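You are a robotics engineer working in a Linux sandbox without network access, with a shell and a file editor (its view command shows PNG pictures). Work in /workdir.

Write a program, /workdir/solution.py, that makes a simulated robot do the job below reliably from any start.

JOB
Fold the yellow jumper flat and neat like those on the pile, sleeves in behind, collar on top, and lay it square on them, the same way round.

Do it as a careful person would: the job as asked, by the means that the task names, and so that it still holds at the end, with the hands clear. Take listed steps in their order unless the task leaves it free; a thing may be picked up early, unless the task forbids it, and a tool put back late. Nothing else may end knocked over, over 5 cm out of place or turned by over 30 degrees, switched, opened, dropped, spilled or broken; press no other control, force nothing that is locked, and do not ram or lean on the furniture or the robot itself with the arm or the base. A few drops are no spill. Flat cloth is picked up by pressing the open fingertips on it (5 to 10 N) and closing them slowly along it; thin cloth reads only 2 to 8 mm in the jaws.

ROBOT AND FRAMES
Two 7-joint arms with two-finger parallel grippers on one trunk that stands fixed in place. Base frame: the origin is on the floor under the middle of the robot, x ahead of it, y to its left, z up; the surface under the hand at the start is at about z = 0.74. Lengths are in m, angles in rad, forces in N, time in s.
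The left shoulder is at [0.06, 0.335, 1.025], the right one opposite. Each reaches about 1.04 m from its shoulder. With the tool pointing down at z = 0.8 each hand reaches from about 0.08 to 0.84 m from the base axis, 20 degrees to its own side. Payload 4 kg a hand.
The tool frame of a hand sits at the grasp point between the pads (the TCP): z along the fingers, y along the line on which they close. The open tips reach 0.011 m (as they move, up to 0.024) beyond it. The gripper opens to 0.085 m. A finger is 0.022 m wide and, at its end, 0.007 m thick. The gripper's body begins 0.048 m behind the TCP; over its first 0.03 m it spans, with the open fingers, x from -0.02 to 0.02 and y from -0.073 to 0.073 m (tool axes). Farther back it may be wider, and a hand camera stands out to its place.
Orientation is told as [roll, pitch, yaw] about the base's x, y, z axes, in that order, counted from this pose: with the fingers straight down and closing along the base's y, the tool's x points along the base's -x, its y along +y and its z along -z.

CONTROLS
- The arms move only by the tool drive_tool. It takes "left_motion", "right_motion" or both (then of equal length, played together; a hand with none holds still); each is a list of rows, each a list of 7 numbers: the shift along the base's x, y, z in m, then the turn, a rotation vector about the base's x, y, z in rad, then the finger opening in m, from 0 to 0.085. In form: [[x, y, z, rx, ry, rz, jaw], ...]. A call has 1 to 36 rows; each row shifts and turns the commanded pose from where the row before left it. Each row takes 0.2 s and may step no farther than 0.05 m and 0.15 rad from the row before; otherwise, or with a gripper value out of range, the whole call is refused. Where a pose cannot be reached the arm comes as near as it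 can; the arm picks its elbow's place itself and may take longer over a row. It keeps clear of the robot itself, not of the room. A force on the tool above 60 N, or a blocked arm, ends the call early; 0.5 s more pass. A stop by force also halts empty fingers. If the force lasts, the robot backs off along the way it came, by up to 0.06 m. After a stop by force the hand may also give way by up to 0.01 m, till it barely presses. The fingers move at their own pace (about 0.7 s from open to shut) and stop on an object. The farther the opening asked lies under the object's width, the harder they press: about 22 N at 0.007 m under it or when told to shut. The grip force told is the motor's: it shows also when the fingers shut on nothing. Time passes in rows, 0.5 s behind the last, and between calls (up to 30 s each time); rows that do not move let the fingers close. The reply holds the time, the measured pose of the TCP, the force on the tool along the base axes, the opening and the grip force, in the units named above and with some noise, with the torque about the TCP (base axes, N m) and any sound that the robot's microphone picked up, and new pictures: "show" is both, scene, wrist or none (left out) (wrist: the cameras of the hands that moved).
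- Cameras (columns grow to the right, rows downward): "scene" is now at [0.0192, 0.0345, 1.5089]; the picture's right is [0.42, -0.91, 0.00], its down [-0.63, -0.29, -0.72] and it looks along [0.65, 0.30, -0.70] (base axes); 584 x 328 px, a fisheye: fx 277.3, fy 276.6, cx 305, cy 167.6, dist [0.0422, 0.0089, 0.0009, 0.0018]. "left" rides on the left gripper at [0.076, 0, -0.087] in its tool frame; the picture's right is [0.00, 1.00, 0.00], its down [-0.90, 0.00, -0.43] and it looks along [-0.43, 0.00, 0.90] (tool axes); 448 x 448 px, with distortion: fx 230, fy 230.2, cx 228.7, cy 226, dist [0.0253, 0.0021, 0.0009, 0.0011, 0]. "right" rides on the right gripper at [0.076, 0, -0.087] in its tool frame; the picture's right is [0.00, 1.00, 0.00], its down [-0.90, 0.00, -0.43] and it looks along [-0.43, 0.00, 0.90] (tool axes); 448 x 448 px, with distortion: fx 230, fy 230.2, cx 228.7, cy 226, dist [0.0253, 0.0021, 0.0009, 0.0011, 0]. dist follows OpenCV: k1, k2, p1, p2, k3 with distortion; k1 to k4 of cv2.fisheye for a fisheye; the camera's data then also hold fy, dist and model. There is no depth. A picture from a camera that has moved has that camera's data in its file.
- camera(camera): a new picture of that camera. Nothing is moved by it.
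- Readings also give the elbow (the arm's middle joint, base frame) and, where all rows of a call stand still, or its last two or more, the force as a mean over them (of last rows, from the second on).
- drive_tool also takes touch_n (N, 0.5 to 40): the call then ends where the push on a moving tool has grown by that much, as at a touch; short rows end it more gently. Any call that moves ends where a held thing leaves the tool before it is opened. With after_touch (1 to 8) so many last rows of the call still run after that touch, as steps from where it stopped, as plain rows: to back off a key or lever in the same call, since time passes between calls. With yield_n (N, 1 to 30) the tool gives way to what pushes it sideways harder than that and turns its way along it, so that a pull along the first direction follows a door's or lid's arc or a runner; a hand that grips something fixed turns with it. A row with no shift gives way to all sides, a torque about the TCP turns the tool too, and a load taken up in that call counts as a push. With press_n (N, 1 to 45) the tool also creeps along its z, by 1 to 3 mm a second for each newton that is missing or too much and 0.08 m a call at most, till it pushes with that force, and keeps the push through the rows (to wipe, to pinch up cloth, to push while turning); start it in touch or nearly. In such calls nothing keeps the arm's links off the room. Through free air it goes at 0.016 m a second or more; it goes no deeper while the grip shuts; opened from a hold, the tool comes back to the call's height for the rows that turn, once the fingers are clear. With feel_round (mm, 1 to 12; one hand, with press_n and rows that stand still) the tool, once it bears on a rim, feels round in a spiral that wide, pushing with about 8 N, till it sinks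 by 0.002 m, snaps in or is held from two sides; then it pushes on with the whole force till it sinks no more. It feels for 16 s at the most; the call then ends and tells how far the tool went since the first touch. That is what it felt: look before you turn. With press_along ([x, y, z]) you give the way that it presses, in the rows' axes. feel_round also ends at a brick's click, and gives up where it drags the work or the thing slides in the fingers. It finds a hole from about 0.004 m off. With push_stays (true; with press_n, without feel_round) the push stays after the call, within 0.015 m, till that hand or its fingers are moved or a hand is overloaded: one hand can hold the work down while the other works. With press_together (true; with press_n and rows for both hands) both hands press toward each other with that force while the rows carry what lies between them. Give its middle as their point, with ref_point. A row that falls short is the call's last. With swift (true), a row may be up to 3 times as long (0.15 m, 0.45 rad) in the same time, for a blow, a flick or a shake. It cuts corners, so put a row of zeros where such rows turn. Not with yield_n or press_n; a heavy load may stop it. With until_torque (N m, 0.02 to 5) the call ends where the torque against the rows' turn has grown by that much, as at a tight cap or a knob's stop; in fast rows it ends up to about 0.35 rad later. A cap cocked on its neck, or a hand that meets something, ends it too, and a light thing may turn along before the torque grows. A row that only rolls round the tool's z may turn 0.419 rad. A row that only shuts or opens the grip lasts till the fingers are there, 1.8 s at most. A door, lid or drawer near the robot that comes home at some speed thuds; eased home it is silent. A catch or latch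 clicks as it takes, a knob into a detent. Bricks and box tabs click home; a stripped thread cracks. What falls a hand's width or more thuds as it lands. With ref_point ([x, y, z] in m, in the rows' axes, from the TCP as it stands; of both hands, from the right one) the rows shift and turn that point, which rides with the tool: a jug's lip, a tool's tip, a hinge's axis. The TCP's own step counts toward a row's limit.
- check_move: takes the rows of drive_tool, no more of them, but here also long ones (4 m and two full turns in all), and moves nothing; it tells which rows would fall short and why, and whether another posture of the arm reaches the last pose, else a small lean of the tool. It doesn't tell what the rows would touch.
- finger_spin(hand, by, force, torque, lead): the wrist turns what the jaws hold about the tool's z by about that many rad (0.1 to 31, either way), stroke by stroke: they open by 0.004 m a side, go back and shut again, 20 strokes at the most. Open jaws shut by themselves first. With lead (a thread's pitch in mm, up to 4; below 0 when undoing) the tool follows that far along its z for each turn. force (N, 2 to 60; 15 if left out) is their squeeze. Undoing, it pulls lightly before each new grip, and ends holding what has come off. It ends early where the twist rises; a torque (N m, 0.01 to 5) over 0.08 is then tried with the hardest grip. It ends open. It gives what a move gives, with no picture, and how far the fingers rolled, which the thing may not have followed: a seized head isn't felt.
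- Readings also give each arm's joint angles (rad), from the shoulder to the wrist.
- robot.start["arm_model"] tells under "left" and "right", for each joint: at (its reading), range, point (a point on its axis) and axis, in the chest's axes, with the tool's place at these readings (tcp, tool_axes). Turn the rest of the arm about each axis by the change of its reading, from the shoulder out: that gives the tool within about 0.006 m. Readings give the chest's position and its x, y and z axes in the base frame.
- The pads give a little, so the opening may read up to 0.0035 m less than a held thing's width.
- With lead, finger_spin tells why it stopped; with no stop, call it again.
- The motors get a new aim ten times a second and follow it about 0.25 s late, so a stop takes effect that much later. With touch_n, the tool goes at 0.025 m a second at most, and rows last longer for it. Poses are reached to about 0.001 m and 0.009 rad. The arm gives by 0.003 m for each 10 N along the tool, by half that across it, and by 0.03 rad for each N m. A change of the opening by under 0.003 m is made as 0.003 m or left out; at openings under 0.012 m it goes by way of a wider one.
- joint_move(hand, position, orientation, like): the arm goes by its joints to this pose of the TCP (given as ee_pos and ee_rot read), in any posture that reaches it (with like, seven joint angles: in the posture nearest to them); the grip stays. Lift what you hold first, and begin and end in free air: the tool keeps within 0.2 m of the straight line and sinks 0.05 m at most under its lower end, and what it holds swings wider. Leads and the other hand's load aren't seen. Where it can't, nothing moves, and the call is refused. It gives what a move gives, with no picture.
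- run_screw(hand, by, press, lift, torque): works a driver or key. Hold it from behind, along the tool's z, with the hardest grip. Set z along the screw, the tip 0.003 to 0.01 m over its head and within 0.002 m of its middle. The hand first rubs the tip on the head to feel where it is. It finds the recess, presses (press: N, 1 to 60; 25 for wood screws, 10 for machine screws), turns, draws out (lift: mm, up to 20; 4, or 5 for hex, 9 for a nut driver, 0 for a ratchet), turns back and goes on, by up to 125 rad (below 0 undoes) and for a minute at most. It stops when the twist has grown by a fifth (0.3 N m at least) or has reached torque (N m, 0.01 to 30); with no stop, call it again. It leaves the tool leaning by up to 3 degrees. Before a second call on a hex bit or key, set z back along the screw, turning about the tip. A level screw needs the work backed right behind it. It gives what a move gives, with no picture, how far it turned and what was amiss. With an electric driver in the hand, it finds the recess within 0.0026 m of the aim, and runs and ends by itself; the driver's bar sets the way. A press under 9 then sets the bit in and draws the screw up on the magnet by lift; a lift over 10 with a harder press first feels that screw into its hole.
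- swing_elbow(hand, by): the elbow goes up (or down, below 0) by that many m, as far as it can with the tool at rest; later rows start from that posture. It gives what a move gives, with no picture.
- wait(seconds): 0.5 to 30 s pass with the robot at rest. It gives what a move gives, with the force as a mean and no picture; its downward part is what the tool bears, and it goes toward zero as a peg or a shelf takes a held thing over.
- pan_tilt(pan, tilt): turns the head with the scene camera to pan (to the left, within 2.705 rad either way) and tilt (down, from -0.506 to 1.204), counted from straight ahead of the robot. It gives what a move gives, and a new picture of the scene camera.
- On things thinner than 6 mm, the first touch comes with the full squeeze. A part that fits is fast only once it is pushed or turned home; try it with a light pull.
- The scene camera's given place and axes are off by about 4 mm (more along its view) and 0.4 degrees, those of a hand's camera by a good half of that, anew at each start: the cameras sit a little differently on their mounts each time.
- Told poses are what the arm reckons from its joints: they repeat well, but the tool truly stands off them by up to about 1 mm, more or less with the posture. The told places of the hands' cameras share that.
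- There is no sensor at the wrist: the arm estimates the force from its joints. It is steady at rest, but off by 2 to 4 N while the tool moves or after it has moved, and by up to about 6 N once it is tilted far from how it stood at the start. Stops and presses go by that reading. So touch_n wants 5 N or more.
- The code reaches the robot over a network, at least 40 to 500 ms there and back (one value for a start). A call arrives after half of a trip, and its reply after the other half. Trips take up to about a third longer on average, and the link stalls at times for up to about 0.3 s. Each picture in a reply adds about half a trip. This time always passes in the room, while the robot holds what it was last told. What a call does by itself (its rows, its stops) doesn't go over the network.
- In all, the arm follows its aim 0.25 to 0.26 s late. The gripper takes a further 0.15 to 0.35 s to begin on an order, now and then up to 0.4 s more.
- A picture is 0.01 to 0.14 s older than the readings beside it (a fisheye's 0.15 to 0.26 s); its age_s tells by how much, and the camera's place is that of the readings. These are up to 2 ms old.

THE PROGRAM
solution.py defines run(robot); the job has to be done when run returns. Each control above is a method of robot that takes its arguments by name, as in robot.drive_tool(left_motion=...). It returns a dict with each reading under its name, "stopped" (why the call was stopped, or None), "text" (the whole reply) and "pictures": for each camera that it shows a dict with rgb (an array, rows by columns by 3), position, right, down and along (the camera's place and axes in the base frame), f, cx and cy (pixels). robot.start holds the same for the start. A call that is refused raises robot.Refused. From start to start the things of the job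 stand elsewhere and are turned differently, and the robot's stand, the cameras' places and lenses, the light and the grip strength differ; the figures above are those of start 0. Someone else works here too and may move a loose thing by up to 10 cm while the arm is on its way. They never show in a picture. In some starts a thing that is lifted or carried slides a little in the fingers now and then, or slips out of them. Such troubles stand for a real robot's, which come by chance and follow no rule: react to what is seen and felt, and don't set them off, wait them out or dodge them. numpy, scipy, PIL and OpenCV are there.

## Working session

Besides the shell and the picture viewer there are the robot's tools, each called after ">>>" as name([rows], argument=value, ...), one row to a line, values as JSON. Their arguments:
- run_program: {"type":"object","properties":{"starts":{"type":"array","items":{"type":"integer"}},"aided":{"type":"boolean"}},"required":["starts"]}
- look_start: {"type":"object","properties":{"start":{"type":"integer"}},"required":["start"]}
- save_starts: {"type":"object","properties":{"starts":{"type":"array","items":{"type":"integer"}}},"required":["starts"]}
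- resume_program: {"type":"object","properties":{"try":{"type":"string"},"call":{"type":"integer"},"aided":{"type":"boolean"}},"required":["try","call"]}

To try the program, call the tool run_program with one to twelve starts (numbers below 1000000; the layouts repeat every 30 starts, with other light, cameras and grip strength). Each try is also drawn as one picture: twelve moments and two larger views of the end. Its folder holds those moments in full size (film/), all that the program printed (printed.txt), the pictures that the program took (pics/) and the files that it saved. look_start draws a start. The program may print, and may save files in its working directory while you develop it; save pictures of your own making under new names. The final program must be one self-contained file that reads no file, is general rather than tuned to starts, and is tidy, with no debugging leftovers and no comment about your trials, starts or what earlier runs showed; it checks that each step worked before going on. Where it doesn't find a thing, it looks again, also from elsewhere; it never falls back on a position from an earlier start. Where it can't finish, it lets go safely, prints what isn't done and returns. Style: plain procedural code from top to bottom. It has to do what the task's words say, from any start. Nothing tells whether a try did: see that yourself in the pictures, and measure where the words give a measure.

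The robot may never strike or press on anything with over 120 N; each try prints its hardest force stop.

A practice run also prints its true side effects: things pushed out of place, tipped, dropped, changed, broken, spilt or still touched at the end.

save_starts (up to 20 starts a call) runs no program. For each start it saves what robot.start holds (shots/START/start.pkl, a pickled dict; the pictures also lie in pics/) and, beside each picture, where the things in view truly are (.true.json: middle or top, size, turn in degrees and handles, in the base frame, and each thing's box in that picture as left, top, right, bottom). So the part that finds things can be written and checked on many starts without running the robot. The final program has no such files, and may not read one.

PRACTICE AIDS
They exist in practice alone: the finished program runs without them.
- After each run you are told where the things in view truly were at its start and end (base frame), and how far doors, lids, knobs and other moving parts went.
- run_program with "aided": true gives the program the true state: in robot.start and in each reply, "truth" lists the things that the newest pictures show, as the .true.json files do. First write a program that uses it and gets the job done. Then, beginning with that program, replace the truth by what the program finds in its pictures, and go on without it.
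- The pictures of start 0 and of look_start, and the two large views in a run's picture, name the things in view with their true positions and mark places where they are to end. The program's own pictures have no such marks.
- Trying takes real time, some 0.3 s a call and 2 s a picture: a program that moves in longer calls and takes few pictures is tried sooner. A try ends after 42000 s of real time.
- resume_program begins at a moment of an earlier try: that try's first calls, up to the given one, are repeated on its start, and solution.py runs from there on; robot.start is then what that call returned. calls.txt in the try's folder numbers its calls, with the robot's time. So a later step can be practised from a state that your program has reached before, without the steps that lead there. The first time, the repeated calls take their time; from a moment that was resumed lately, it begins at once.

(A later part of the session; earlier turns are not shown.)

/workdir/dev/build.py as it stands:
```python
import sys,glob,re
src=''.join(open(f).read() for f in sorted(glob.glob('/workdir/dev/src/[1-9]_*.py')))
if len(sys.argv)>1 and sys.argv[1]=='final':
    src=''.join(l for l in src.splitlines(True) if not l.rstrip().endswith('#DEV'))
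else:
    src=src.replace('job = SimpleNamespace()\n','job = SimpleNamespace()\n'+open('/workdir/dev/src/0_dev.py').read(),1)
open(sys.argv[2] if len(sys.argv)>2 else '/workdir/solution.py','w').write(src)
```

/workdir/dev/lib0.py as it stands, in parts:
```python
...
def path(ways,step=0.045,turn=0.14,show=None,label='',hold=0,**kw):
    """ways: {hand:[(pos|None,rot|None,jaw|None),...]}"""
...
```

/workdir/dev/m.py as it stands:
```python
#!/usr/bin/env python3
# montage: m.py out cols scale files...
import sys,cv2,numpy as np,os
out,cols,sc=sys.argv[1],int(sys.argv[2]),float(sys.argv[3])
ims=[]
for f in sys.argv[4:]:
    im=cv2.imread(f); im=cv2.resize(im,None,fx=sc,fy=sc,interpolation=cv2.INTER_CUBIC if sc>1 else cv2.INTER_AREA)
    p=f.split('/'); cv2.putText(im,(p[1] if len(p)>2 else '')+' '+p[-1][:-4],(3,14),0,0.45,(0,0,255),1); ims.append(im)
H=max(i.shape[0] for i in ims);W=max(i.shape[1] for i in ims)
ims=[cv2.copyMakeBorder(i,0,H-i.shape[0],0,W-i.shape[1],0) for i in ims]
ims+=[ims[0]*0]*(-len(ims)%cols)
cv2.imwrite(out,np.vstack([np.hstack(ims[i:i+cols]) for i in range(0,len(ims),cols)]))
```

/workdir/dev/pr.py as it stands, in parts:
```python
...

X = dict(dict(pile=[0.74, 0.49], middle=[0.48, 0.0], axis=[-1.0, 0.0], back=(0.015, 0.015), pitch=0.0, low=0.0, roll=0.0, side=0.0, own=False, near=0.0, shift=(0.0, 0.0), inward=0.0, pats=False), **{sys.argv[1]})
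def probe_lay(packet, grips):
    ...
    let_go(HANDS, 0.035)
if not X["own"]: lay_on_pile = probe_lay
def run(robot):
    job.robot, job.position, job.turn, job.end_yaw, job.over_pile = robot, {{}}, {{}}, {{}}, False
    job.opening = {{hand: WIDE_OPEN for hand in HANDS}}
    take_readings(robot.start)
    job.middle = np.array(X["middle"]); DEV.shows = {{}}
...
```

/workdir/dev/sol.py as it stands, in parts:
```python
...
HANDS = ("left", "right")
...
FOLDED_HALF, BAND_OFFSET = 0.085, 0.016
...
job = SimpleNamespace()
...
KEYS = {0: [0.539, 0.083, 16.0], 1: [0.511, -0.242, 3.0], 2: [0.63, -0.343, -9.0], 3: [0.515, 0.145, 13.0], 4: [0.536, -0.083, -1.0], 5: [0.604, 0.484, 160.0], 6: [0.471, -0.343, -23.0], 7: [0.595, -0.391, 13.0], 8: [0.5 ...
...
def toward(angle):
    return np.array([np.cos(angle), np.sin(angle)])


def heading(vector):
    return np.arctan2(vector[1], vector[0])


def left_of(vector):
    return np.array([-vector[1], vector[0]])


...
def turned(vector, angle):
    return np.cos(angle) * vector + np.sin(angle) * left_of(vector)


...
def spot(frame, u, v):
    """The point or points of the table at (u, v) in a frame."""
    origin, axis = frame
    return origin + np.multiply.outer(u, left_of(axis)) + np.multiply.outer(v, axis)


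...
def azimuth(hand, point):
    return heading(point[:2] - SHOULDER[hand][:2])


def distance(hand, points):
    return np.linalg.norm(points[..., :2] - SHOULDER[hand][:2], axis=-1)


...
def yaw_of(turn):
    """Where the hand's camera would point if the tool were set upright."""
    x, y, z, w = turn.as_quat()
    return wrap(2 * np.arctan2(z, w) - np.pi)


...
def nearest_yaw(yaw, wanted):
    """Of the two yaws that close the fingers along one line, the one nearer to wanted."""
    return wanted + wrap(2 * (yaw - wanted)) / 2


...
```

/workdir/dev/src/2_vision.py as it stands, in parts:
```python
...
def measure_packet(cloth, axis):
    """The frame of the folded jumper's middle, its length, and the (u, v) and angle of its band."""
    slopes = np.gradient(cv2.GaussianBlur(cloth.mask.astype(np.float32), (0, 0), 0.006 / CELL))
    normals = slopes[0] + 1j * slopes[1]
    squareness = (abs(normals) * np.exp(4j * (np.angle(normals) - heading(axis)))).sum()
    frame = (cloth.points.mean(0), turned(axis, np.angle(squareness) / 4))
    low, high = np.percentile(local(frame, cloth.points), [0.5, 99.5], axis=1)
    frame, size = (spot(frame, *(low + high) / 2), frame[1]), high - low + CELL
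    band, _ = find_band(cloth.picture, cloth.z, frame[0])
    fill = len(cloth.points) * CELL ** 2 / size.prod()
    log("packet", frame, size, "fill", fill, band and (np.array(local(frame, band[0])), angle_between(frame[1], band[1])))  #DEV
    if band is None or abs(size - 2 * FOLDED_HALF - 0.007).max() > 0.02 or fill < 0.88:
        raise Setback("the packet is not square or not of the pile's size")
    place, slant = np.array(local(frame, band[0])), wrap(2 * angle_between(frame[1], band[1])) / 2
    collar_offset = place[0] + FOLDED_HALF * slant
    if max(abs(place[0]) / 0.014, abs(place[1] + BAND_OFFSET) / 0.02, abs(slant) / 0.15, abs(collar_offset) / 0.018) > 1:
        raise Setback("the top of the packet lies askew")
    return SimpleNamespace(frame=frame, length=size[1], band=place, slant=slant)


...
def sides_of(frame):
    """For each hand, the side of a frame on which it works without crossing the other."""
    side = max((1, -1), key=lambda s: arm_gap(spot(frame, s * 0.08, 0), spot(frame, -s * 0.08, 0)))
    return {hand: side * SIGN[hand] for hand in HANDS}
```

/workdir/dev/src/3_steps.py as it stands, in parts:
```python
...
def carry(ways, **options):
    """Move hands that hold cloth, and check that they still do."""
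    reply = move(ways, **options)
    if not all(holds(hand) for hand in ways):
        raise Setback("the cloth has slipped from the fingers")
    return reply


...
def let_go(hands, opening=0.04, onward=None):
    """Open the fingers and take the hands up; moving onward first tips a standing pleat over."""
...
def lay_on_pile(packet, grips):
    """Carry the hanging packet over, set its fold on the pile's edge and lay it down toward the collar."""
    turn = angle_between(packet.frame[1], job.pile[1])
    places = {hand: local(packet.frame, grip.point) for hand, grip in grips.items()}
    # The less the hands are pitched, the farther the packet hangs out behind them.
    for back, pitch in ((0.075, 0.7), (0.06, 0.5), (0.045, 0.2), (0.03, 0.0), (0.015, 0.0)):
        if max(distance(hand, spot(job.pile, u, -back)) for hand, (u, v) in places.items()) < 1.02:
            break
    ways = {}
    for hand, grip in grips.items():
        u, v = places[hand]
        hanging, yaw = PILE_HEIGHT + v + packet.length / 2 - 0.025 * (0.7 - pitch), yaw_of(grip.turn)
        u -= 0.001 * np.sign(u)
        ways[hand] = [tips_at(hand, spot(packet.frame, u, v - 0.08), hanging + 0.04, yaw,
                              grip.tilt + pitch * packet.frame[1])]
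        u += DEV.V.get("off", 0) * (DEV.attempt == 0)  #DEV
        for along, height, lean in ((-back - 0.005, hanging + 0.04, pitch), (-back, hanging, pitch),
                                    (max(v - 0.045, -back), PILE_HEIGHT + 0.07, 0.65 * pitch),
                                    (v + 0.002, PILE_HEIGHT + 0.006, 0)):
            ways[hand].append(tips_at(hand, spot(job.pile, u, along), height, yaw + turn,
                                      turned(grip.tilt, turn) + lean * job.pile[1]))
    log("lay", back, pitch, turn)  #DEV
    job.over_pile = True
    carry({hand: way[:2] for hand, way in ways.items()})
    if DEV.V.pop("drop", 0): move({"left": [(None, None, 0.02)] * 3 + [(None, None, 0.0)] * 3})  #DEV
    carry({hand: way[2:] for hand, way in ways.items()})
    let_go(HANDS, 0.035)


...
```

>>> resume_program(try="024_start254", call=148, aided=true)

```text
start 254: the program crashed; ended at 445 s after 19 calls; force stops 0; side effects: jumper is still touched; picture: runs/027_start254/film.png
truly, at the start (base frame, m): yellow jumper middle [0.644, 0.158, 0.764], its own corners (two of the hem, then the upper outer ends) [[0.644, 0.06, 0.745], [0.544, 0.231, 0.743], [0.613, 0.197, 0.749], [0.697, 0.171, 0.743]], the middle of its top edge [0.582, 0.125, 0.741], 20% lying open; folded yellow jumper middle [0.74, 0.49, 0.778], turned 95.0 degrees; folded yellow jumper middle [0.737, 0.479, 0.753], turned 93.0 degrees; sealed box of size dots middle [0.27, 0.67, 0.77], turned 95.0 degrees
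truly, at the end (base frame, m): yellow jumper middle [0.754, 0.49, 0.876], its own corners (two of the hem, then the upper outer ends) [[0.735, 0.55, 0.899], [0.743, 0.477, 0.899], [0.707, 0.505, 0.882], [0.75, 0.432, 0.897]], the middle of its top edge [0.687, 0.485, 0.872], 14% lying open; folded yellow jumper middle [0.74, 0.49, 0.778], turned 95.0 degrees; folded yellow jumper middle [0.737, 0.479, 0.753], turned 93.0 degrees; scarf middle [0.643, 0.95, 0.803], its own corners [[0.414, 1.057, 0.803], [0.408, 0.869, 0.803], [0.866, 0.849, 0.803], [0.872, 1.037, 0.803]], 100% lying open
Traceback (most recent call last):
  File "solution.py", line 1521, in run
    packet = take_to_pile(np.array(X["axis"]))
  File "solution.py", line 1403, in take_to_pile
    lay_on_pile(packet, grips)
    ~~~~~~~~~~~^^^^^^^^^^^^^^^
  File "solution.py", line 1512, in probe_lay
    carry({hand: way[:2] if i == 1 else way[i:i + 1] for hand, way in ways.items()}, show="wrist" if i > 2 else "none")
    ~~~~~^^^^^^^^^^^^^^^^^^^^^^^^^^^^^^^^^^^^^^^^^^^^^^^^^^^^^^^^^^^^^^^^^^^^^^^^^^^^^^^^^^^^^^^^^^^^^^^^^^^^^^^^^^^^^^
  File "solution.py", line 789, in carry
    reply = move(ways, **options)
  File "solution.py", line 262, in move
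    raise Setback("a move was stopped: %s" % reply["stopped"])
<run_path>.Setback: a move was stopped: stopped in row 1 (right hand): the arm was blocked; the commanded pose is now the measured one
```

```bash
cd /workdir; d=$(ls -d runs/* | tail -1); cut -c1-330 $d/log.txt | grep -v pic | tail -9; python3 dev/m.py /tmp/a.png 3 1 $(ls $d/0*.png | tail -5)
```

```text
press_on t=434.1 real=54  | l [0.357 0.078 0.766] err 0.001 F[1, 1, 8] gap 42.9/0 j[0.3, 0.7, -0.4, 2.2, 0.5, 0.3, -1.2] | r [ 0.358 -0.07   0.765] err 0.004 F[-2, -1, 8] gap 43.3/2 j[0.3, 0.7, -0.5, 2.1, 0.5, 0.3, -1.0]
close_on t=436.9 real=104  | l [0.358 0.073 0.771] err 0.007 F[0, -7, 10] gap 7.6/19 j[0.3, 0.7, -0.5, 2.2, 0.5, 0.3, -1.1] | r [ 0.359 -0.065  0.768] err 0.006 F[0, 5, 7] gap 8.0/21 j[0.3, 0.7, -0.5, 2.1, 0.5, 0.3, -1.0]
close_on t=438.0 real=126  | l [0.358 0.075 0.775] err 0.004 F[2, -6, 2] gap 6.8/16 j[0.2, 0.7, -0.5, 2.1, 0.5, 0.3, -1.1] | r [ 0.359 -0.066  0.772] err 0.003 F[0, 6, -1] gap 7.6/18 j[0.2, 0.7, -0.5, 2.1, 0.5, 0.3, -1.1]
GRIP l 6.8 lean 0.17 yaw off 0.00 r 7.6 lean 0.17 yaw off 0.00
lift_packet t=439.3 real=151  | l [0.4   0.077 0.828] err 0.004 F[1, -5, -1] gap 6.8/16 j[0.0, 0.7, -0.7, 1.9, 0.3, 0.7, -0.8] | r [ 0.401 -0.064  0.829] err 0.002 F[0, 4, -2] gap 7.6/18 j[0.1, 0.7, -0.6, 1.8, 0.2, 0.8, -0.7]
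hem left left 0.0938
hem left right 0.5625
probe_lay t=443.8 real=237  | l [0.716 0.557 0.969] err 0.003 F[2, -6, 1] gap 6.5/16 j[-0.5, 1.0, -0.5, 0.5, 0.2, 1.6, -0.3] | r [0.711 0.416 0.975] err 0.005 F[-2, 4, -3] gap 7.2/17 j[0.8, 1.2, -0.2, 0.7, 0.3, -0.0, -0.9]
probe_lay t=445.3 real=267 stopped in row 1 (right hand): the arm was blocked; the commanded pose is now the measured one | l [0.712 0.556 0.93 ] err 0.003 F[2, -3, 1] gap 6.5/15 j[-0.5, 1.1, -0.4, 0.5, 0.3, 1.6, -0.3] | r [0.706 0.413 0.903] err 0.036 F[-1, 3, -2] gap 7.2/17 j[0.8, 1.3, -0.1, 0.7, 0.3, -0.1, -0.9]
```

```bash
cd /workdir/dev; sed -i 's/show="wrist" if i > 2 else "none")/show="wrist" if i > 2 else "none", step=0.048 if i == 1 else 0.015)/' pr.py; python3 pr.py "dict(back=(-0.02,-0.02), low=0.0, near=0.5, inward=0.008)"
```

```text
(no output)
```

>>> resume_program(try="024_start254", call=148, aided=true)

```text
start 254: the program ran to its end; ended at 464 s after 24 calls; force stops 0; side effects: none; picture: runs/028_start254/film.png
truly, at the start (base frame, m): yellow jumper middle [0.644, 0.158, 0.764], its own corners (two of the hem, then the upper outer ends) [[0.644, 0.06, 0.745], [0.544, 0.231, 0.743], [0.613, 0.197, 0.749], [0.697, 0.171, 0.743]], the middle of its top edge [0.582, 0.125, 0.741], 20% lying open; folded yellow jumper middle [0.74, 0.49, 0.778], turned 95.0 degrees; folded yellow jumper middle [0.737, 0.479, 0.753], turned 93.0 degrees; sealed box of size dots middle [0.27, 0.67, 0.77], turned 95.0 degrees
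truly, at the end (base frame, m): yellow jumper middle [0.74, 0.489, 0.813], its own corners (two of the hem, then the upper outer ends) [[0.716, 0.547, 0.805], [0.714, 0.476, 0.823], [0.688, 0.499, 0.799], [0.728, 0.433, 0.822]], the middle of its top edge [0.651, 0.485, 0.793], 18% lying open; folded yellow jumper middle [0.74, 0.49, 0.778], turned 95.0 degrees; folded yellow jumper middle [0.737, 0.479, 0.753], turned 93.0 degrees
{'pile': [0.74, 0.49], 'middle': [0.48, 0.0], 'axis': [-1.0, 0.0], 'back': (-0.02, -0.02), 'pitch': 0.0, 'low': 0.0, 'roll': 0.0, 'side': 0.0, 'own': False, 'near': 0.5, 'shift': (0.0, 0.0), 'inward': 0.008, 'pats': False} ['packet (array([0.404, 0.008]), array([-0.999, -0.046])) [0.175 0.173] fill 0.9507 (array([ 0.008, -0.012]), np.float64(0.091329898199902))\n', 'GRIP l 6.5 lean 0.17 yaw off 0.00 r 7.2 lean 0.17 yaw off 0.00\n'] 531
```

```bash
cd /workdir; d=$(ls -d runs/* | tail -1); cut -c1-330 $d/log.txt | grep -v pic | tail -7; python3 dev/m.py /tmp/a.png 3 1 $(ls $d/0*.png | tail -5)
```

```text
probe_lay t=445.0 real=349  | l [0.715 0.558 0.968] err 0.003 F[0, -4, 2] gap 6.1/18 j[-0.5, 1.0, -0.4, 0.5, 0.2, 1.6, -0.3] | r [0.709 0.415 0.969] err 0.007 F[-1, 3, -4] gap 6.8/19 j[0.8, 1.2, -0.2, 0.7, 0.3, -0.0, -0.9]
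probe_lay t=446.4 real=374  | l [0.713 0.56  0.929] err 0.002 F[2, -7, 2] gap 6.1/18 j[-0.5, 1.1, -0.3, 0.5, 0.2, 1.6, -0.3] | r [0.71  0.414 0.935] err 0.002 F[-1, 5, -2] gap 6.8/19 j[0.8, 1.3, -0.1, 0.7, 0.2, -0.1, -0.9]
probe_lay t=448.0 real=405  | l [0.712 0.561 0.888] err 0.001 F[2, -8, 2] gap 6.5/19 j[-0.5, 1.1, -0.3, 0.5, 0.2, 1.5, -0.3] | r [0.711 0.413 0.889] err 0.001 F[-2, 6, -4] gap 6.8/18 j[0.8, 1.4, -0.1, 0.7, 0.3, -0.2, -1.0]
probe_lay t=450.1 real=451  | l [0.69  0.561 0.827] err 0.002 F[3, -7, 5] gap 6.5/19 j[-0.5, 1.2, -0.4, 0.7, 0.2, 1.4, -0.3] | r [0.684 0.411 0.832] err 0.005 F[-1, 6, -1] gap 6.8/19 j[0.8, 1.4, -0.1, 0.7, 0.3, -0.0, -1.0]
let_go t=455.0 real=523  | l [0.688 0.566 0.894] err 0.006 F[2, 2, 0] gap 35.3/0 j[-0.5, 1.1, -0.4, 0.5, 0.2, 1.6, -0.3] | r [0.689 0.406 0.901] err 0.008 F[-2, -1, 0] gap 35.0/0 j[0.8, 1.3, -0.2, 0.7, 0.3, 0.1, -1.0]
park t=461.1 real=528  | l [0.329 0.552 1.061] err 0.002 F[2, 0, 0] gap 85.1/0 j[-1.0, 0.1, -0.4, 1.7, 0.0, 1.3, -0.0] | r [ 0.331 -0.546  1.062] err 0.002 F[0, 0, 0] gap 84.7/0 j[-0.8, 0.1, -0.1, 1.7, 0.0, 1.3, -0.0]
run t=463.8 real=531  | l [0.683 0.48  1.02 ] err 0.001 F[1, 0, 1] gap 85.1/0 j[-0.4, 0.7, -0.5, 1.0, 0.4, 1.3, -0.2]
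```

View /tmp/a.png

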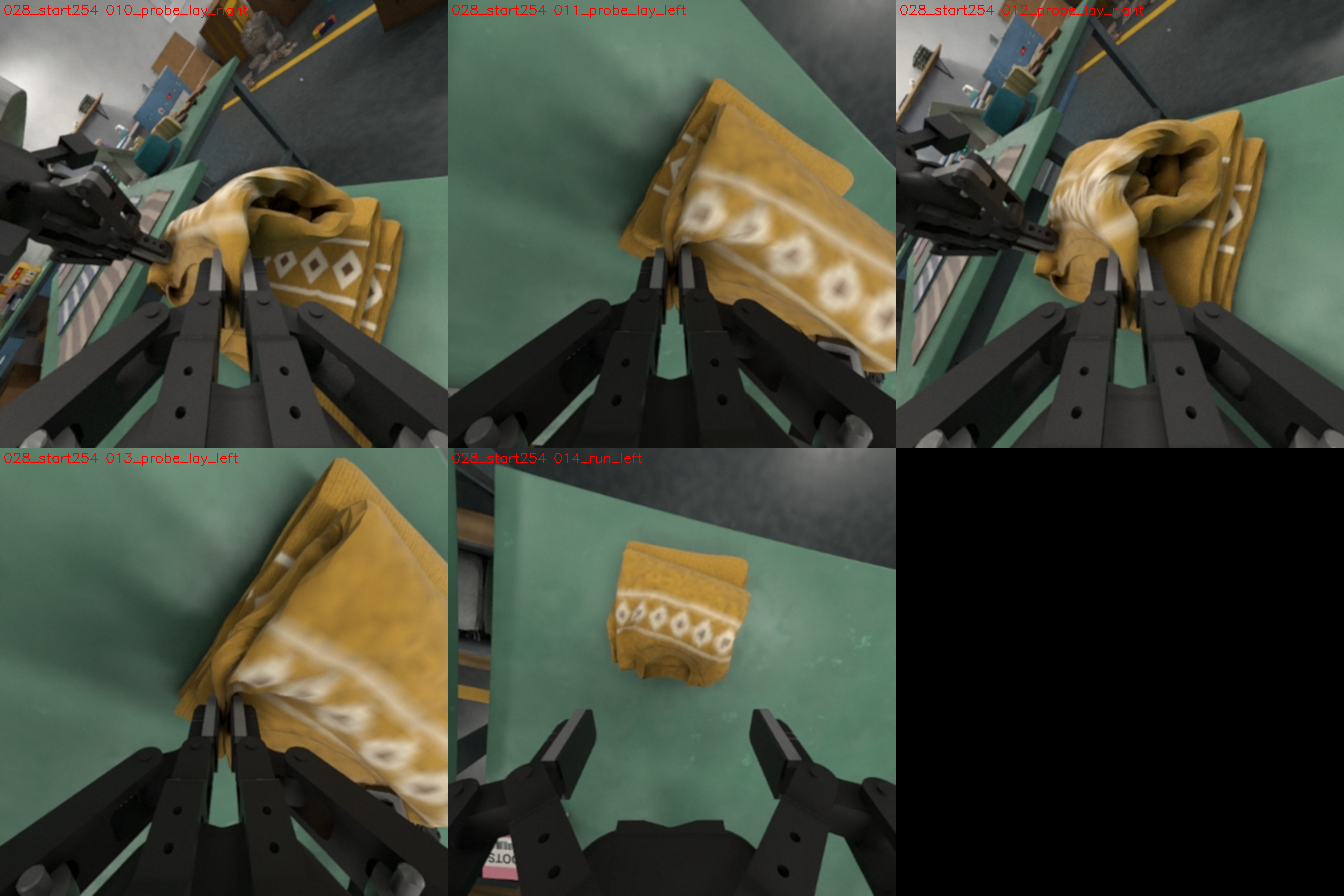

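```bash
cd /workdir/dev; python3 pr.py "dict(back=(-0.02,-0.005), low=0.0, near=0.5, roll=-0.6, inward=0.008)"
```

```text
(no output)
```

>>> resume_program(try="024_start254", call=148, aided=true)

```text
start 254: the program ran to its end; ended at 467 s after 24 calls; force stops 0; side effects: none; picture: runs/029_start254/film.png
truly, at the start (base frame, m): yellow jumper middle [0.644, 0.158, 0.764], its own corners (two of the hem, then the upper outer ends) [[0.644, 0.06, 0.745], [0.544, 0.231, 0.743], [0.613, 0.197, 0.749], [0.697, 0.171, 0.743]], the middle of its top edge [0.582, 0.125, 0.741], 20% lying open; folded yellow jumper middle [0.74, 0.49, 0.778], turned 95.0 degrees; folded yellow jumper middle [0.737, 0.479, 0.753], turned 93.0 degrees; sealed box of size dots middle [0.27, 0.67, 0.77], turned 95.0 degrees
truly, at the end (base frame, m): yellow jumper middle [0.743, 0.488, 0.811], its own corners (two of the hem, then the upper outer ends) [[0.717, 0.549, 0.808], [0.717, 0.471, 0.816], [0.687, 0.498, 0.799], [0.729, 0.419, 0.811]], the middle of its top edge [0.648, 0.482, 0.793], 19% lying open; folded yellow jumper middle [0.74, 0.49, 0.778], turned 95.0 degrees; folded yellow jumper middle [0.737, 0.479, 0.753], turned 93.0 degrees
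{'pile': [0.74, 0.49], 'middle': [0.48, 0.0], 'axis': [-1.0, 0.0], 'back': (-0.02, -0.005), 'pitch': 0.0, 'low': 0.0, 'roll': -0.6, 'side': 0.0, 'own': False, 'near': 0.5, 'shift': (0.0, 0.0), 'inward': 0.008, 'pats': False} ['packet (array([0.404, 0.009]), array([-0.999, -0.048])) [0.174 0.173] fill 0.9521 (array([ 0.008, -0.012]), np.float64(0.09110951996768302))\n', 'GRIP l 6.8 lean 0.17 yaw off 0.00 r 6.8 lean 0.17 yaw off 0.00\n'] 595
```

```bash
cd /workdir; d=$(ls -d runs/* | tail -1); cut -c1-330 $d/log.txt | grep -v pic | tail -7; python3 dev/m.py /tmp/a.png 3 1 $(ls $d/0*.png | tail -5)
```

```text
probe_lay t=447.6 real=375  | l [0.717 0.556 0.967] err 0.005 F[3, -6, 2] gap 6.8/15 j[-0.5, 1.0, -0.5, 0.5, 0.3, 1.6, -0.3] | r [0.72  0.418 0.967] err 0.011 F[-1, 4, -4] gap 6.5/22 j[0.7, 1.3, -0.3, 0.7, -0.0, -0.2, -1.0]
probe_lay t=449.0 real=425  | l [0.713 0.559 0.929] err 0.003 F[3, -9, 4] gap 6.8/16 j[-0.5, 1.1, -0.4, 0.5, 0.3, 1.6, -0.3] | r [0.722 0.417 0.929] err 0.007 F[-2, 8, -3] gap 6.5/22 j[0.7, 1.4, -0.4, 0.7, 0.0, -0.3, -1.0]
probe_lay t=450.7 real=463  | l [0.713 0.559 0.889] err 0.002 F[4, -10, 4] gap 7.2/17 j[-0.5, 1.2, -0.4, 0.5, 0.3, 1.6, -0.3] | r [0.725 0.414 0.889] err 0.004 F[-3, 9, -4] gap 6.5/22 j[0.7, 1.5, -0.4, 0.6, 0.0, -0.4, -1.0]
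probe_lay t=453.1 real=507  | l [0.689 0.56  0.826] err 0.002 F[4, -10, 6] gap 7.2/18 j[-0.6, 1.2, -0.5, 0.7, 0.3, 1.4, -0.3] | r [0.685 0.41  0.835] err 0.009 F[-1, 9, -2] gap 6.5/21 j[0.8, 1.4, -0.1, 0.7, -0.3, 0.0, -1.0]
let_go t=458.4 real=587  | l [0.686 0.569 0.894] err 0.009 F[2, 1, 1] gap 35.7/0 j[-0.5, 1.1, -0.5, 0.5, 0.3, 1.6, -0.3] | r [0.691 0.402 0.904] err 0.015 F[-1, -2, 0] gap 35.3/0 j[0.9, 1.2, 0.0, 0.7, -0.4, 0.1, -1.0]
park t=463.7 real=592  | l [0.329 0.553 1.061] err 0.001 F[2, 0, 1] gap 85.1/0 j[-1.1, 0.1, -0.5, 1.7, 0.1, 1.3, -0.1] | r [ 0.329 -0.546  1.061] err 0.002 F[0, 1, -2] gap 85.1/0 j[-0.5, 0.1, 0.2, 1.7, -0.0, 1.3, 0.0]
run t=466.4 real=594  | l [0.683 0.479 1.019] err 0.001 F[2, 1, 0] gap 85.1/0 j[-0.5, 0.8, -0.6, 1.0, 0.4, 1.3, -0.2]
```

View /tmp/a.png

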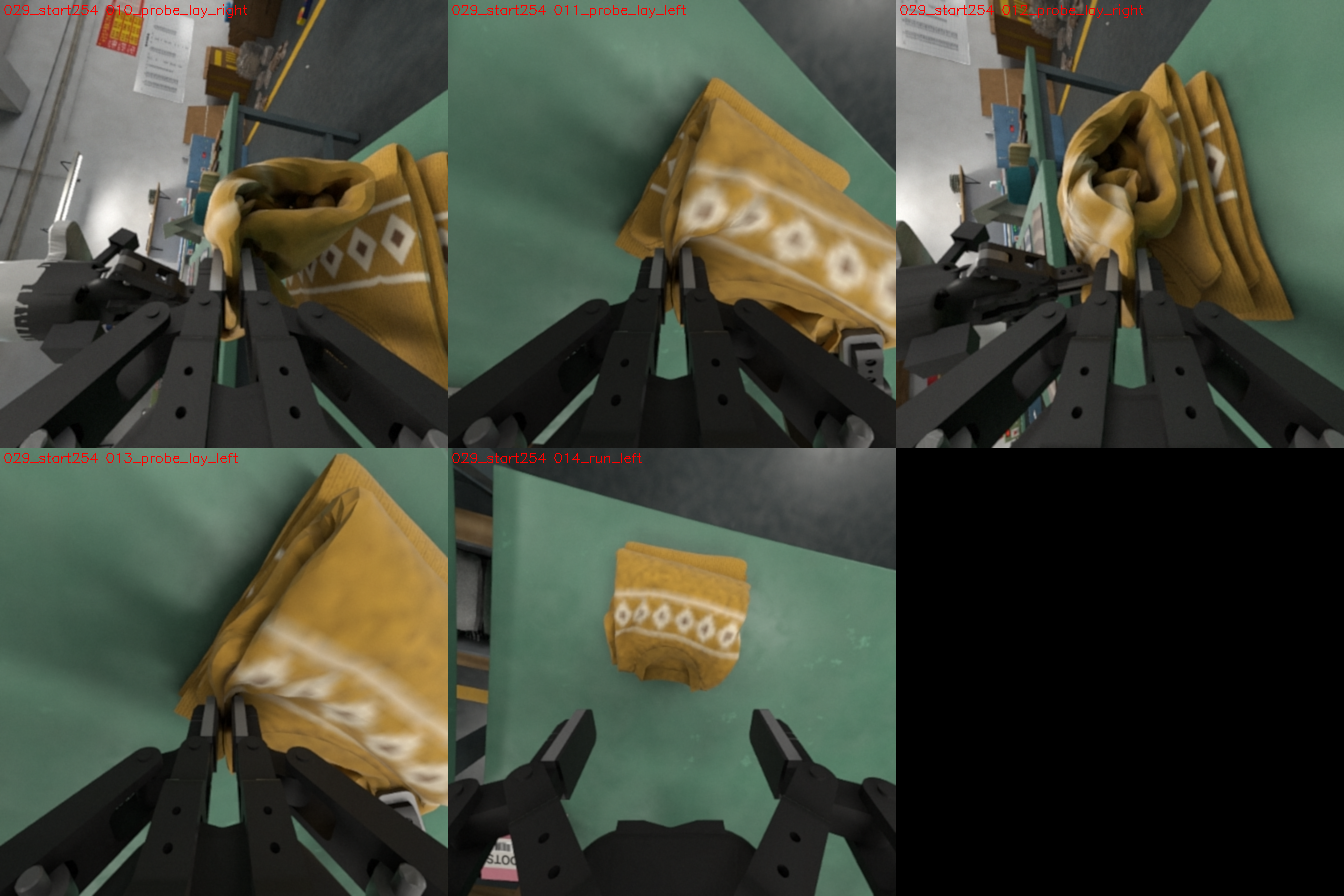

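```bash
cd /workdir/dev; python3 pr.py "dict(back=(-0.008,0.017), shift=(-0.003,-0.008), low=0.0, near=0.5, roll=-0.5, inward=0.012, pats=True)"
```

```text
(no output)
```

>>> resume_program(try="024_start254", call=148, aided=true)

```text
start 254: the program crashed; ended at 446 s after 19 calls; force stops 0; side effects: jumper is still touched; picture: runs/030_start254/film.png
truly, at the start (base frame, m): yellow jumper middle [0.644, 0.158, 0.764], its own corners (two of the hem, then the upper outer ends) [[0.644, 0.06, 0.745], [0.544, 0.231, 0.743], [0.613, 0.197, 0.749], [0.697, 0.171, 0.743]], the middle of its top edge [0.582, 0.125, 0.741], 20% lying open; folded yellow jumper middle [0.74, 0.49, 0.778], turned 95.0 degrees; folded yellow jumper middle [0.737, 0.479, 0.753], turned 93.0 degrees; sealed box of size dots middle [0.27, 0.67, 0.77], turned 95.0 degrees
truly, at the end (base frame, m): yellow jumper middle [0.781, 0.497, 0.874], its own corners (two of the hem, then the upper outer ends) [[0.751, 0.552, 0.898], [0.774, 0.48, 0.899], [0.732, 0.503, 0.882], [0.791, 0.431, 0.898]], the middle of its top edge [0.719, 0.479, 0.877], 13% lying open; folded yellow jumper middle [0.74, 0.49, 0.778], turned 95.0 degrees; folded yellow jumper middle [0.737, 0.479, 0.753], turned 93.0 degrees; scarf middle [0.643, 0.95, 0.803], its own corners [[0.414, 1.057, 0.803], [0.408, 0.869, 0.803], [0.866, 0.849, 0.803], [0.872, 1.037, 0.803]], 100% lying open
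Traceback (most recent call last):
  File "solution.py", line 1521, in run
    packet = take_to_pile(np.array(X["axis"]))
  File "solution.py", line 1403, in take_to_pile
    lay_on_pile(packet, grips)
    ~~~~~~~~~~~^^^^^^^^^^^^^^^
  File "solution.py", line 1512, in probe_lay
    carry({hand: way[:2] if i == 1 else way[i:i + 1] for hand, way in ways.items()}, show="wrist" if i > 2 else "none", step=0.048 if i == 1 else 0.015)
    ~~~~~^^^^^^^^^^^^^^^^^^^^^^^^^^^^^^^^^^^^^^^^^^^^^^^^^^^^^^^^^^^^^^^^^^^^^^^^^^^^^^^^^^^^^^^^^^^^^^^^^^^^^^^^^^^^^^^^^^^^^^^^^^^^^^^^^^^^^^^^^^^^^^^
  File "solution.py", line 789, in carry
    reply = move(ways, **options)
  File "solution.py", line 262, in move
    raise Setback("a move was stopped: %s" % reply["stopped"])
<run_path>.Setback: a move was stopped: stopped in row 3 (right hand): the arm was blocked; the commanded pose is now the measured one
```

```bash
cd /workdir; d=$(ls -d runs/* | tail -1); cut -c1-330 $d/log.txt | grep -E "probe_lay t|HEIGHT"; python3 dev/m.py /tmp/a.png 4 1 $(ls $d/0*.png | tail -n +10)
```

```text
HEIGHT top 0.049 centre 0.016
probe_lay t=444.3 real=252  | l [0.731 0.559 0.971] err 0.004 F[2, -7, 0] gap 6.5/20 j[-0.5, 1.0, -0.4, 0.5, 0.1, 1.5, -0.3] | r [0.749 0.425 0.951] err 0.023 F[-2, 3, -2] gap 6.8/19 j[0.8, 1.4, -0.3, 0.5, -0.0, -0.3, -0.9]
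probe_lay t=446.2 real=287 stopped in row 3 (right hand): the arm was blocked; the commanded pose is now the measured one | l [0.726 0.557 0.93 ] err 0.005 F[3, -4, 1] gap 6.5/21 j[-0.5, 1.1, -0.4, 0.5, 0.1, 1.5, -0.3] | r [0.746 0.425 0.909] err 0.027 F[-2, 2, 0] gap 6.8/19 j[0.8, 1.5, -0.3, 0.4, -0.0, -0.2, -0.9]Traceback (most recent call last):
  File "/workdir/dev/m.py", line 9, in <module>
    H=max(i.shape[0] for i in ims);W=max(i.shape[1] for i in ims)
ValueError: max() iterable argument is empty
```

```bash
cd /workdir/dev; python3 - <<'EOF'
s=open('pr.py').read()
s=s.replace('own=False,','own=False, swing=0.0,')
s=s.replace('if not X["own"]: lay_on_pile = probe_lay','''if not X["own"]: lay_on_pile = probe_lay
_plan = plan_grip
def plan_grip(hand, point, line, *a, **k):
    if sys._getframe(1).f_code.co_name == "lift_packet" and hand == "right": line = turned(line, X["swing"])
    return _plan(hand, point, line, *a, **k)''')
open('pr.py','w').write(s)
EOF
python3 pr.py "dict(back=(-0.012,-0.008), shift=(-0.003,-0.005), swing=-0.55, near=0.15, roll=0.05, inward=0.012, pats=False)"
```

```text
(no output)
```

>>> resume_program(try="024_start254", call=148, aided=true)

```text
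start 254: the program ran to its end; ended at 469 s after 25 calls; force stops 0; side effects: none; picture: runs/031_start254/film.png
truly, at the start (base frame, m): yellow jumper middle [0.644, 0.158, 0.764], its own corners (two of the hem, then the upper outer ends) [[0.644, 0.06, 0.745], [0.544, 0.231, 0.743], [0.613, 0.197, 0.749], [0.697, 0.171, 0.743]], the middle of its top edge [0.582, 0.125, 0.741], 20% lying open; folded yellow jumper middle [0.74, 0.49, 0.778], turned 95.0 degrees; folded yellow jumper middle [0.737, 0.479, 0.753], turned 93.0 degrees; sealed box of size dots middle [0.27, 0.67, 0.77], turned 95.0 degrees
truly, at the end (base frame, m): yellow jumper middle [0.749, 0.49, 0.81], its own corners (two of the hem, then the upper outer ends) [[0.719, 0.547, 0.803], [0.718, 0.476, 0.81], [0.682, 0.5, 0.801], [0.733, 0.431, 0.805]], the middle of its top edge [0.647, 0.485, 0.792], 20% lying open; folded yellow jumper middle [0.74, 0.49, 0.778], turned 95.0 degrees; folded yellow jumper middle [0.737, 0.479, 0.753], turned 93.0 degrees
{'pile': [0.74, 0.49], 'middle': [0.48, 0.0], 'axis': [-1.0, 0.0], 'back': (-0.012, -0.008), 'pitch': 0.0, 'low': 0.0, 'roll': 0.05, 'side': 0.0, 'own': False, 'swing': -0.55, 'near': 0.15, 'shift': (-0.003, -0.005), 'inward': 0.012, 'pats': False} ['packet (array([0.404, 0.009]), array([-0.999, -0.045])) [0.174 0.173] fill 0.953 (array([ 0.008, -0.012]), np.float64(0.09100105541037617))\n', 'GRIP l 6.8 lean 0.17 yaw off 0.00 r 7.2 lean 0.17 yaw off 0.00\n'] 550
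```

```bash
cd /workdir; d=$(ls -d runs/* | tail -1); cut -c1-330 $d/log.txt | grep -E "probe_lay t|HEIGHT|hem left"; python3 dev/m.py /tmp/a.png 4 1 $(ls $d/0*.png | tail -n +8)
```

```text
HEIGHT top 0.049 centre 0.016
hem left left 0.125
hem left right 0.0
probe_lay t=446.4 real=378  | l [0.726 0.563 0.97 ] err 0.001 F[2, -3, 1] gap 6.5/15 j[-0.5, 1.1, -0.5, 0.5, 0.3, 1.6, 0.0] | r [0.727 0.419 0.969] err 0.002 F[-2, 0, -2] gap 6.8/25 j[0.9, 1.3, 0.3, 0.7, 0.0, -0.4, -1.6]
probe_lay t=447.8 real=405  | l [0.722 0.561 0.928] err 0.001 F[2, -3, 2] gap 6.5/16 j[-0.5, 1.1, -0.5, 0.5, 0.3, 1.5, 0.0] | r [0.728 0.417 0.933] err 0.002 F[-2, 1, -3] gap 6.8/25 j[0.9, 1.4, 0.3, 0.7, 0.0, -0.4, -1.6]
probe_lay t=449.5 real=438  | l [0.723 0.562 0.889] err 0.001 F[2, -3, 0] gap 6.5/14 j[-0.5, 1.2, -0.5, 0.5, 0.3, 1.5, 0.0] | r [0.727 0.418 0.887] err 0.001 F[-2, 1, -2] gap 6.8/26 j[0.9, 1.4, 0.3, 0.6, 0.0, -0.3, -1.6]
probe_lay t=451.6 real=479  | l [0.693 0.56  0.826] err 0.001 F[2, -1, 4] gap 6.5/15 j[-0.6, 1.2, -0.5, 0.7, 0.3, 1.4, 0.0] | r [0.688 0.415 0.828] err 0.002 F[-2, 1, -1] gap 6.5/25 j[0.9, 1.4, 0.0, 0.7, 0.3, -0.1, -1.6]
```

View /tmp/a.png

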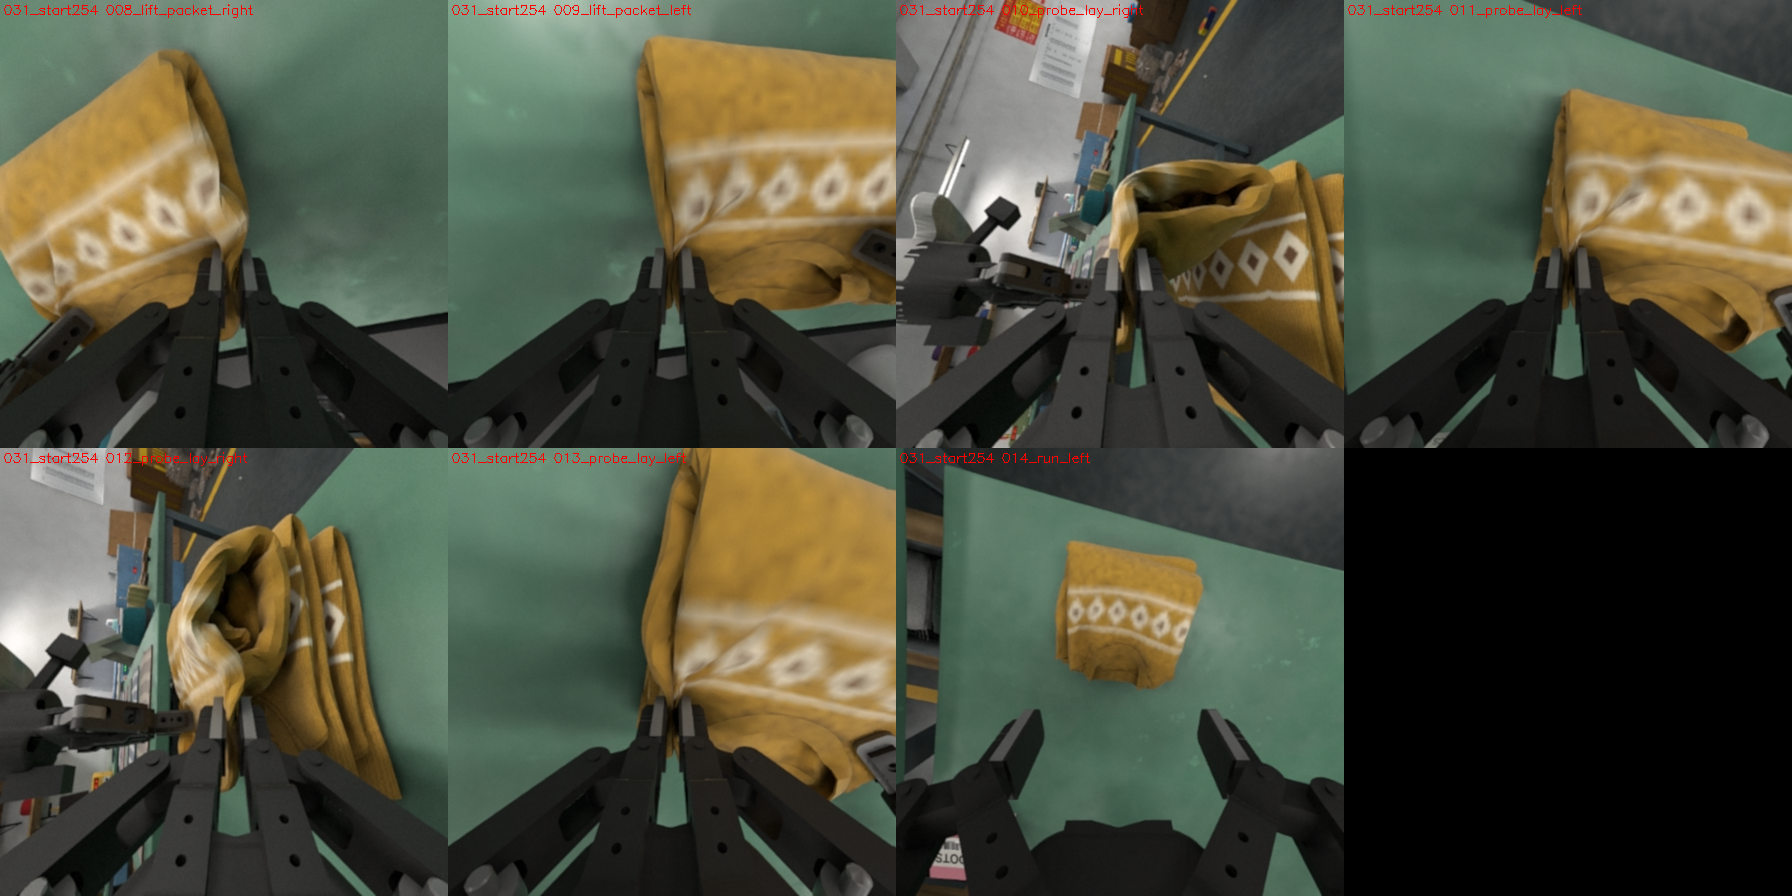

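```bash
cd /workdir; grep -n "def lift_packet" -A26 dev/src/3_steps.py
```

```text
551:def lift_packet(cloth, packet, dip):
552-    """Take the packet by both sides of its collar end, and check that the hem comes up too."""
553-    frame, axis, half = packet.frame, packet.frame[1], packet.length / 2
554-    sides, grips = sides_of(job.pile), {}
555-    for hand, side in sides.items():
556-        start, outward = spot(frame, 0, half - 0.045), side * left_of(axis)
557-        point = start + (edge_along(cloth, start, outward) - 0.019) * outward
558-        grips[hand] = plan_grip(hand, point, outward, 0.042, False, dip)
559-        grips[hand].tilt = -dip * outward
560-    pinch(grips, cloth)
561-    lifted = carry({hand: [tips_at(hand, grip.point - 0.04 * axis, 0.06, yaw_of(grip.turn), grip.tilt + 0.15 * axis)]
562-                    for hand, grip in grips.items()}, show="wrist")
563-    for hand, grip in grips.items():
564-        u, v = np.mgrid[-0.03:0:8j, 0.028:0.04:4j]
565-        corner = grip.point + spot((np.zeros(2), axis), sides[hand] * u, v)
566-        left = (sort_colours(colours(lifted["pictures"][hand], corner, TABLE + 0.003)) == CLOTH).mean()
567-        log("hem left", hand, left)  #DEV
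568-        if left > 0.5 and lifted[hand + "_finger_gap"] < 0.0058:
569-            move({h: [tips_at(h, g.point, 0.008, yaw_of(g.turn), g.tilt)] for h, g in grips.items()})
570-            raise Setback("the hem has stayed on the table")
571-    return grips
572-
573-
574-def lay_on_pile(packet, grips):
575-    """Carry the hanging packet over, set its fold on the pile's edge and lay it down toward the collar."""
576-    turn = angle_between(packet.frame[1], job.pile[1])
577-    places = {hand: local(packet.frame, grip.point) for hand, grip in grips.items()}
```

```bash
cd /workdir/dev; python3 - <<'EOF'
def sub(f,a,b):
    s=open(f).read(); assert s.count(a)==1,(f,a,s.count(a)); open(f,'w').write(s.replace(a,b))
F='src/3_steps.py'; V='src/2_vision.py'
sub(F,'''def lift_packet(cloth, packet, dip):''','''def outstretched(hand):
    """Whether the pile is too far for a hand to hang the packet over the edge where its fold belongs."""
    return distance(hand, spot(job.pile, 0.065 * sides_of(job.pile)[hand], -0.075)) > 1.0


def lift_packet(cloth, packet, dip):''')
sub(F,'''        grips[hand] = plan_grip(hand, point, outward, 0.042, False, dip)
''','''        # An outstretched hand will lie level over the pile; pinching along that way keeps the cloth untwisted.
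        swing = nearest_yaw(azimuth(hand, job.pile[0]) - heading(left_of(job.pile[1])), 0.0) * outstretched(hand)
        grips[hand] = plan_grip(hand, point, turned(outward, np.clip(swing, -0.65, 0.65)), 0.042, False, dip)
''')
sub(F,'''    # The less the hands are pitched, the farther the packet hangs out behind them.
    for back, pitch in ((0.075, 0.7), (0.06, 0.5), (0.045, 0.2), (0.03, 0.0), (0.015, 0.0)):
        if max(distance(hand, spot(job.pile, u, -back)) for hand, (u, v) in places.items()) < 1.02:
            break
''','''    # From hands that are not pitched the packet stands out behind, so they need not reach as far.
    back, pitch, step = (-0.005, 0.0, 0.015) if any(map(outstretched, HANDS)) else (0.075, 0.7, 0.048)
''')
sub(F,'''packet.length / 2 - 0.025 * (0.7 - pitch), yaw_of(grip.turn)
        u -= 0.001 * np.sign(u)
''','''packet.length / 2, yaw_of(grip.turn)
        u -= (0.012 if outstretched(hand) else 0.001) * np.sign(u)
''')
sub(F,'''    carry({hand: way[2:] for hand, way in ways.items()})
    let_go(HANDS, 0.035)''','''    carry({hand: way[2:] for hand, way in ways.items()}, step=step)
    let_go(HANDS, 0.035)''')
sub(V,'''    collar_offset = place[0] + FOLDED_HALF * slant
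    if max(abs(place[0]) / 0.014, abs(place[1] + BAND_OFFSET) / 0.02, abs(slant) / 0.15, abs(collar_offset) / 0.018) > 1:''','''    errors = [place[0], place[1] + BAND_OFFSET, slant, place[0] + FOLDED_HALF * slant]  # the last is the collar's
    if (np.abs(errors) > [0.014, 0.02, 0.15, 0.018]).any():''')
EOF
python3 - <<'EOF'
import sys; sys.path.insert(0,'/workdir/dev'); import subprocess; subprocess.run(['python3','/workdir/dev/build.py','dev','/workdir/dev/sol.py'])
import sol as S, numpy as np
for k,(x,y,a) in S.KEYS.items():
    S.job.pile=(np.array([x,y]),S.toward(np.radians(a)))
    print(k,round(max(S.distance(h,S.spot(S.job.pile,.065*s,-.075)) for h,s in S.sides_of(S.job.pile).items()),2),end='; ')
EOF
python3 pr.py "dict(own=True, pats=True)"
```

```text
0 0.54; 1 0.64; 2 0.79; 3 0.56; 4 0.53; 5 0.94; 6 0.69; 7 0.81; 8 0.56; 9 0.55; 10 0.7; 11 0.42; 12 0.66; 13 0.46; 14 1.08; 15 0.56; 16 0.77; 17 0.91; 18 0.64; 19 0.74; 20 0.48; 21 0.73; 22 0.64; 23 0.57; 24 0.82; 25 0.88; 26 0.53; 27 0.48; 28 0.6; 29 0.52; 
```

>>> resume_program(try="024_start254", call=148, aided=true)

```text
start 254: the program ran to its end; ended at 519 s after 52 calls; force stops 0; side effects: none; picture: runs/032_start254/film.png
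truly, at the start (base frame, m): yellow jumper middle [0.644, 0.158, 0.764], its own corners (two of the hem, then the upper outer ends) [[0.644, 0.06, 0.745], [0.544, 0.231, 0.743], [0.613, 0.197, 0.749], [0.697, 0.171, 0.743]], the middle of its top edge [0.582, 0.125, 0.741], 20% lying open; folded yellow jumper middle [0.74, 0.49, 0.778], turned 95.0 degrees; folded yellow jumper middle [0.737, 0.479, 0.753], turned 93.0 degrees; sealed box of size dots middle [0.27, 0.67, 0.77], turned 95.0 degrees
truly, at the end (base frame, m): yellow jumper middle [0.748, 0.491, 0.806], its own corners (two of the hem, then the upper outer ends) [[0.712, 0.548, 0.8], [0.715, 0.476, 0.809], [0.68, 0.503, 0.8], [0.732, 0.431, 0.802]], the middle of its top edge [0.645, 0.487, 0.788], 21% lying open; folded yellow jumper middle [0.74, 0.49, 0.778], turned 95.0 degrees; folded yellow jumper middle [0.737, 0.479, 0.753], turned 93.0 degrees
{'pile': [0.74, 0.49], 'middle': [0.48, 0.0], 'axis': [-1.0, 0.0], 'back': (0.015, 0.015), 'pitch': 0.0, 'low': 0.0, 'roll': 0.0, 'side': 0.0, 'own': True, 'swing': 0.0, 'near': 0.0, 'shift': (0.0, 0.0), 'inward': 0.0, 'pats': True} ['packet (array([0.404, 0.009]), array([-0.999, -0.043])) [0.174 0.173] fill 0.9542 (array([ 0.008, -0.012]), np.float64(0.09181534541298397))\n', 'GRIP l 6.8 lean 0.17 yaw off 0.00 r 7.2 lean 0.17 yaw off 0.00\n', 'final [-0.01   0.009] -0.051 overhang 0.0085 [-0.093  0.082 -0.079  0.096]\n'] 928
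```

```bash
cd /workdir; d=$(ls -d runs/* | tail -1); cut -c1-330 $d/log.txt | grep -E "lay_on_pile t|HEIGHT|hem left|final"; python3 dev/m.py /tmp/a.png 4 1 $(ls $d/0*.png | tail -n +8)
```

```text
HEIGHT top 0.049 centre 0.016
hem left left 0.0938
hem left right 0.0
lay_on_pile t=448.2 real=351  | l [0.731 0.56  0.985] err 0.003 F[1, -2, 0] gap 6.5/15 j[-0.5, 1.0, -0.5, 0.5, 0.3, 1.5, 0.2] | r [0.73  0.418 0.985] err 0.001 F[-1, 0, -4] gap 6.8/20 j[0.9, 1.3, 0.3, 0.7, 0.1, -0.4, -1.7]
lay_on_pile t=451.6 real=404  | l [0.689 0.56  0.827] err 0.003 F[2, -2, 4] gap 6.5/16 j[-0.6, 1.2, -0.5, 0.7, 0.3, 1.4, 0.2] | r [0.686 0.414 0.829] err 0.003 F[-2, 1, -1] gap 6.5/19 j[0.8, 1.4, -0.0, 0.7, 0.4, -0.1, -1.8]
HEIGHT top 0.101 centre 0.070
HEIGHT top 0.100 centre 0.068
HEIGHT top 0.096 centre 0.067
HEIGHT top 0.093 centre 0.067
final [-0.01   0.009] -0.051 overhang 0.0085 [-0.093  0.082 -0.079  0.096]
```

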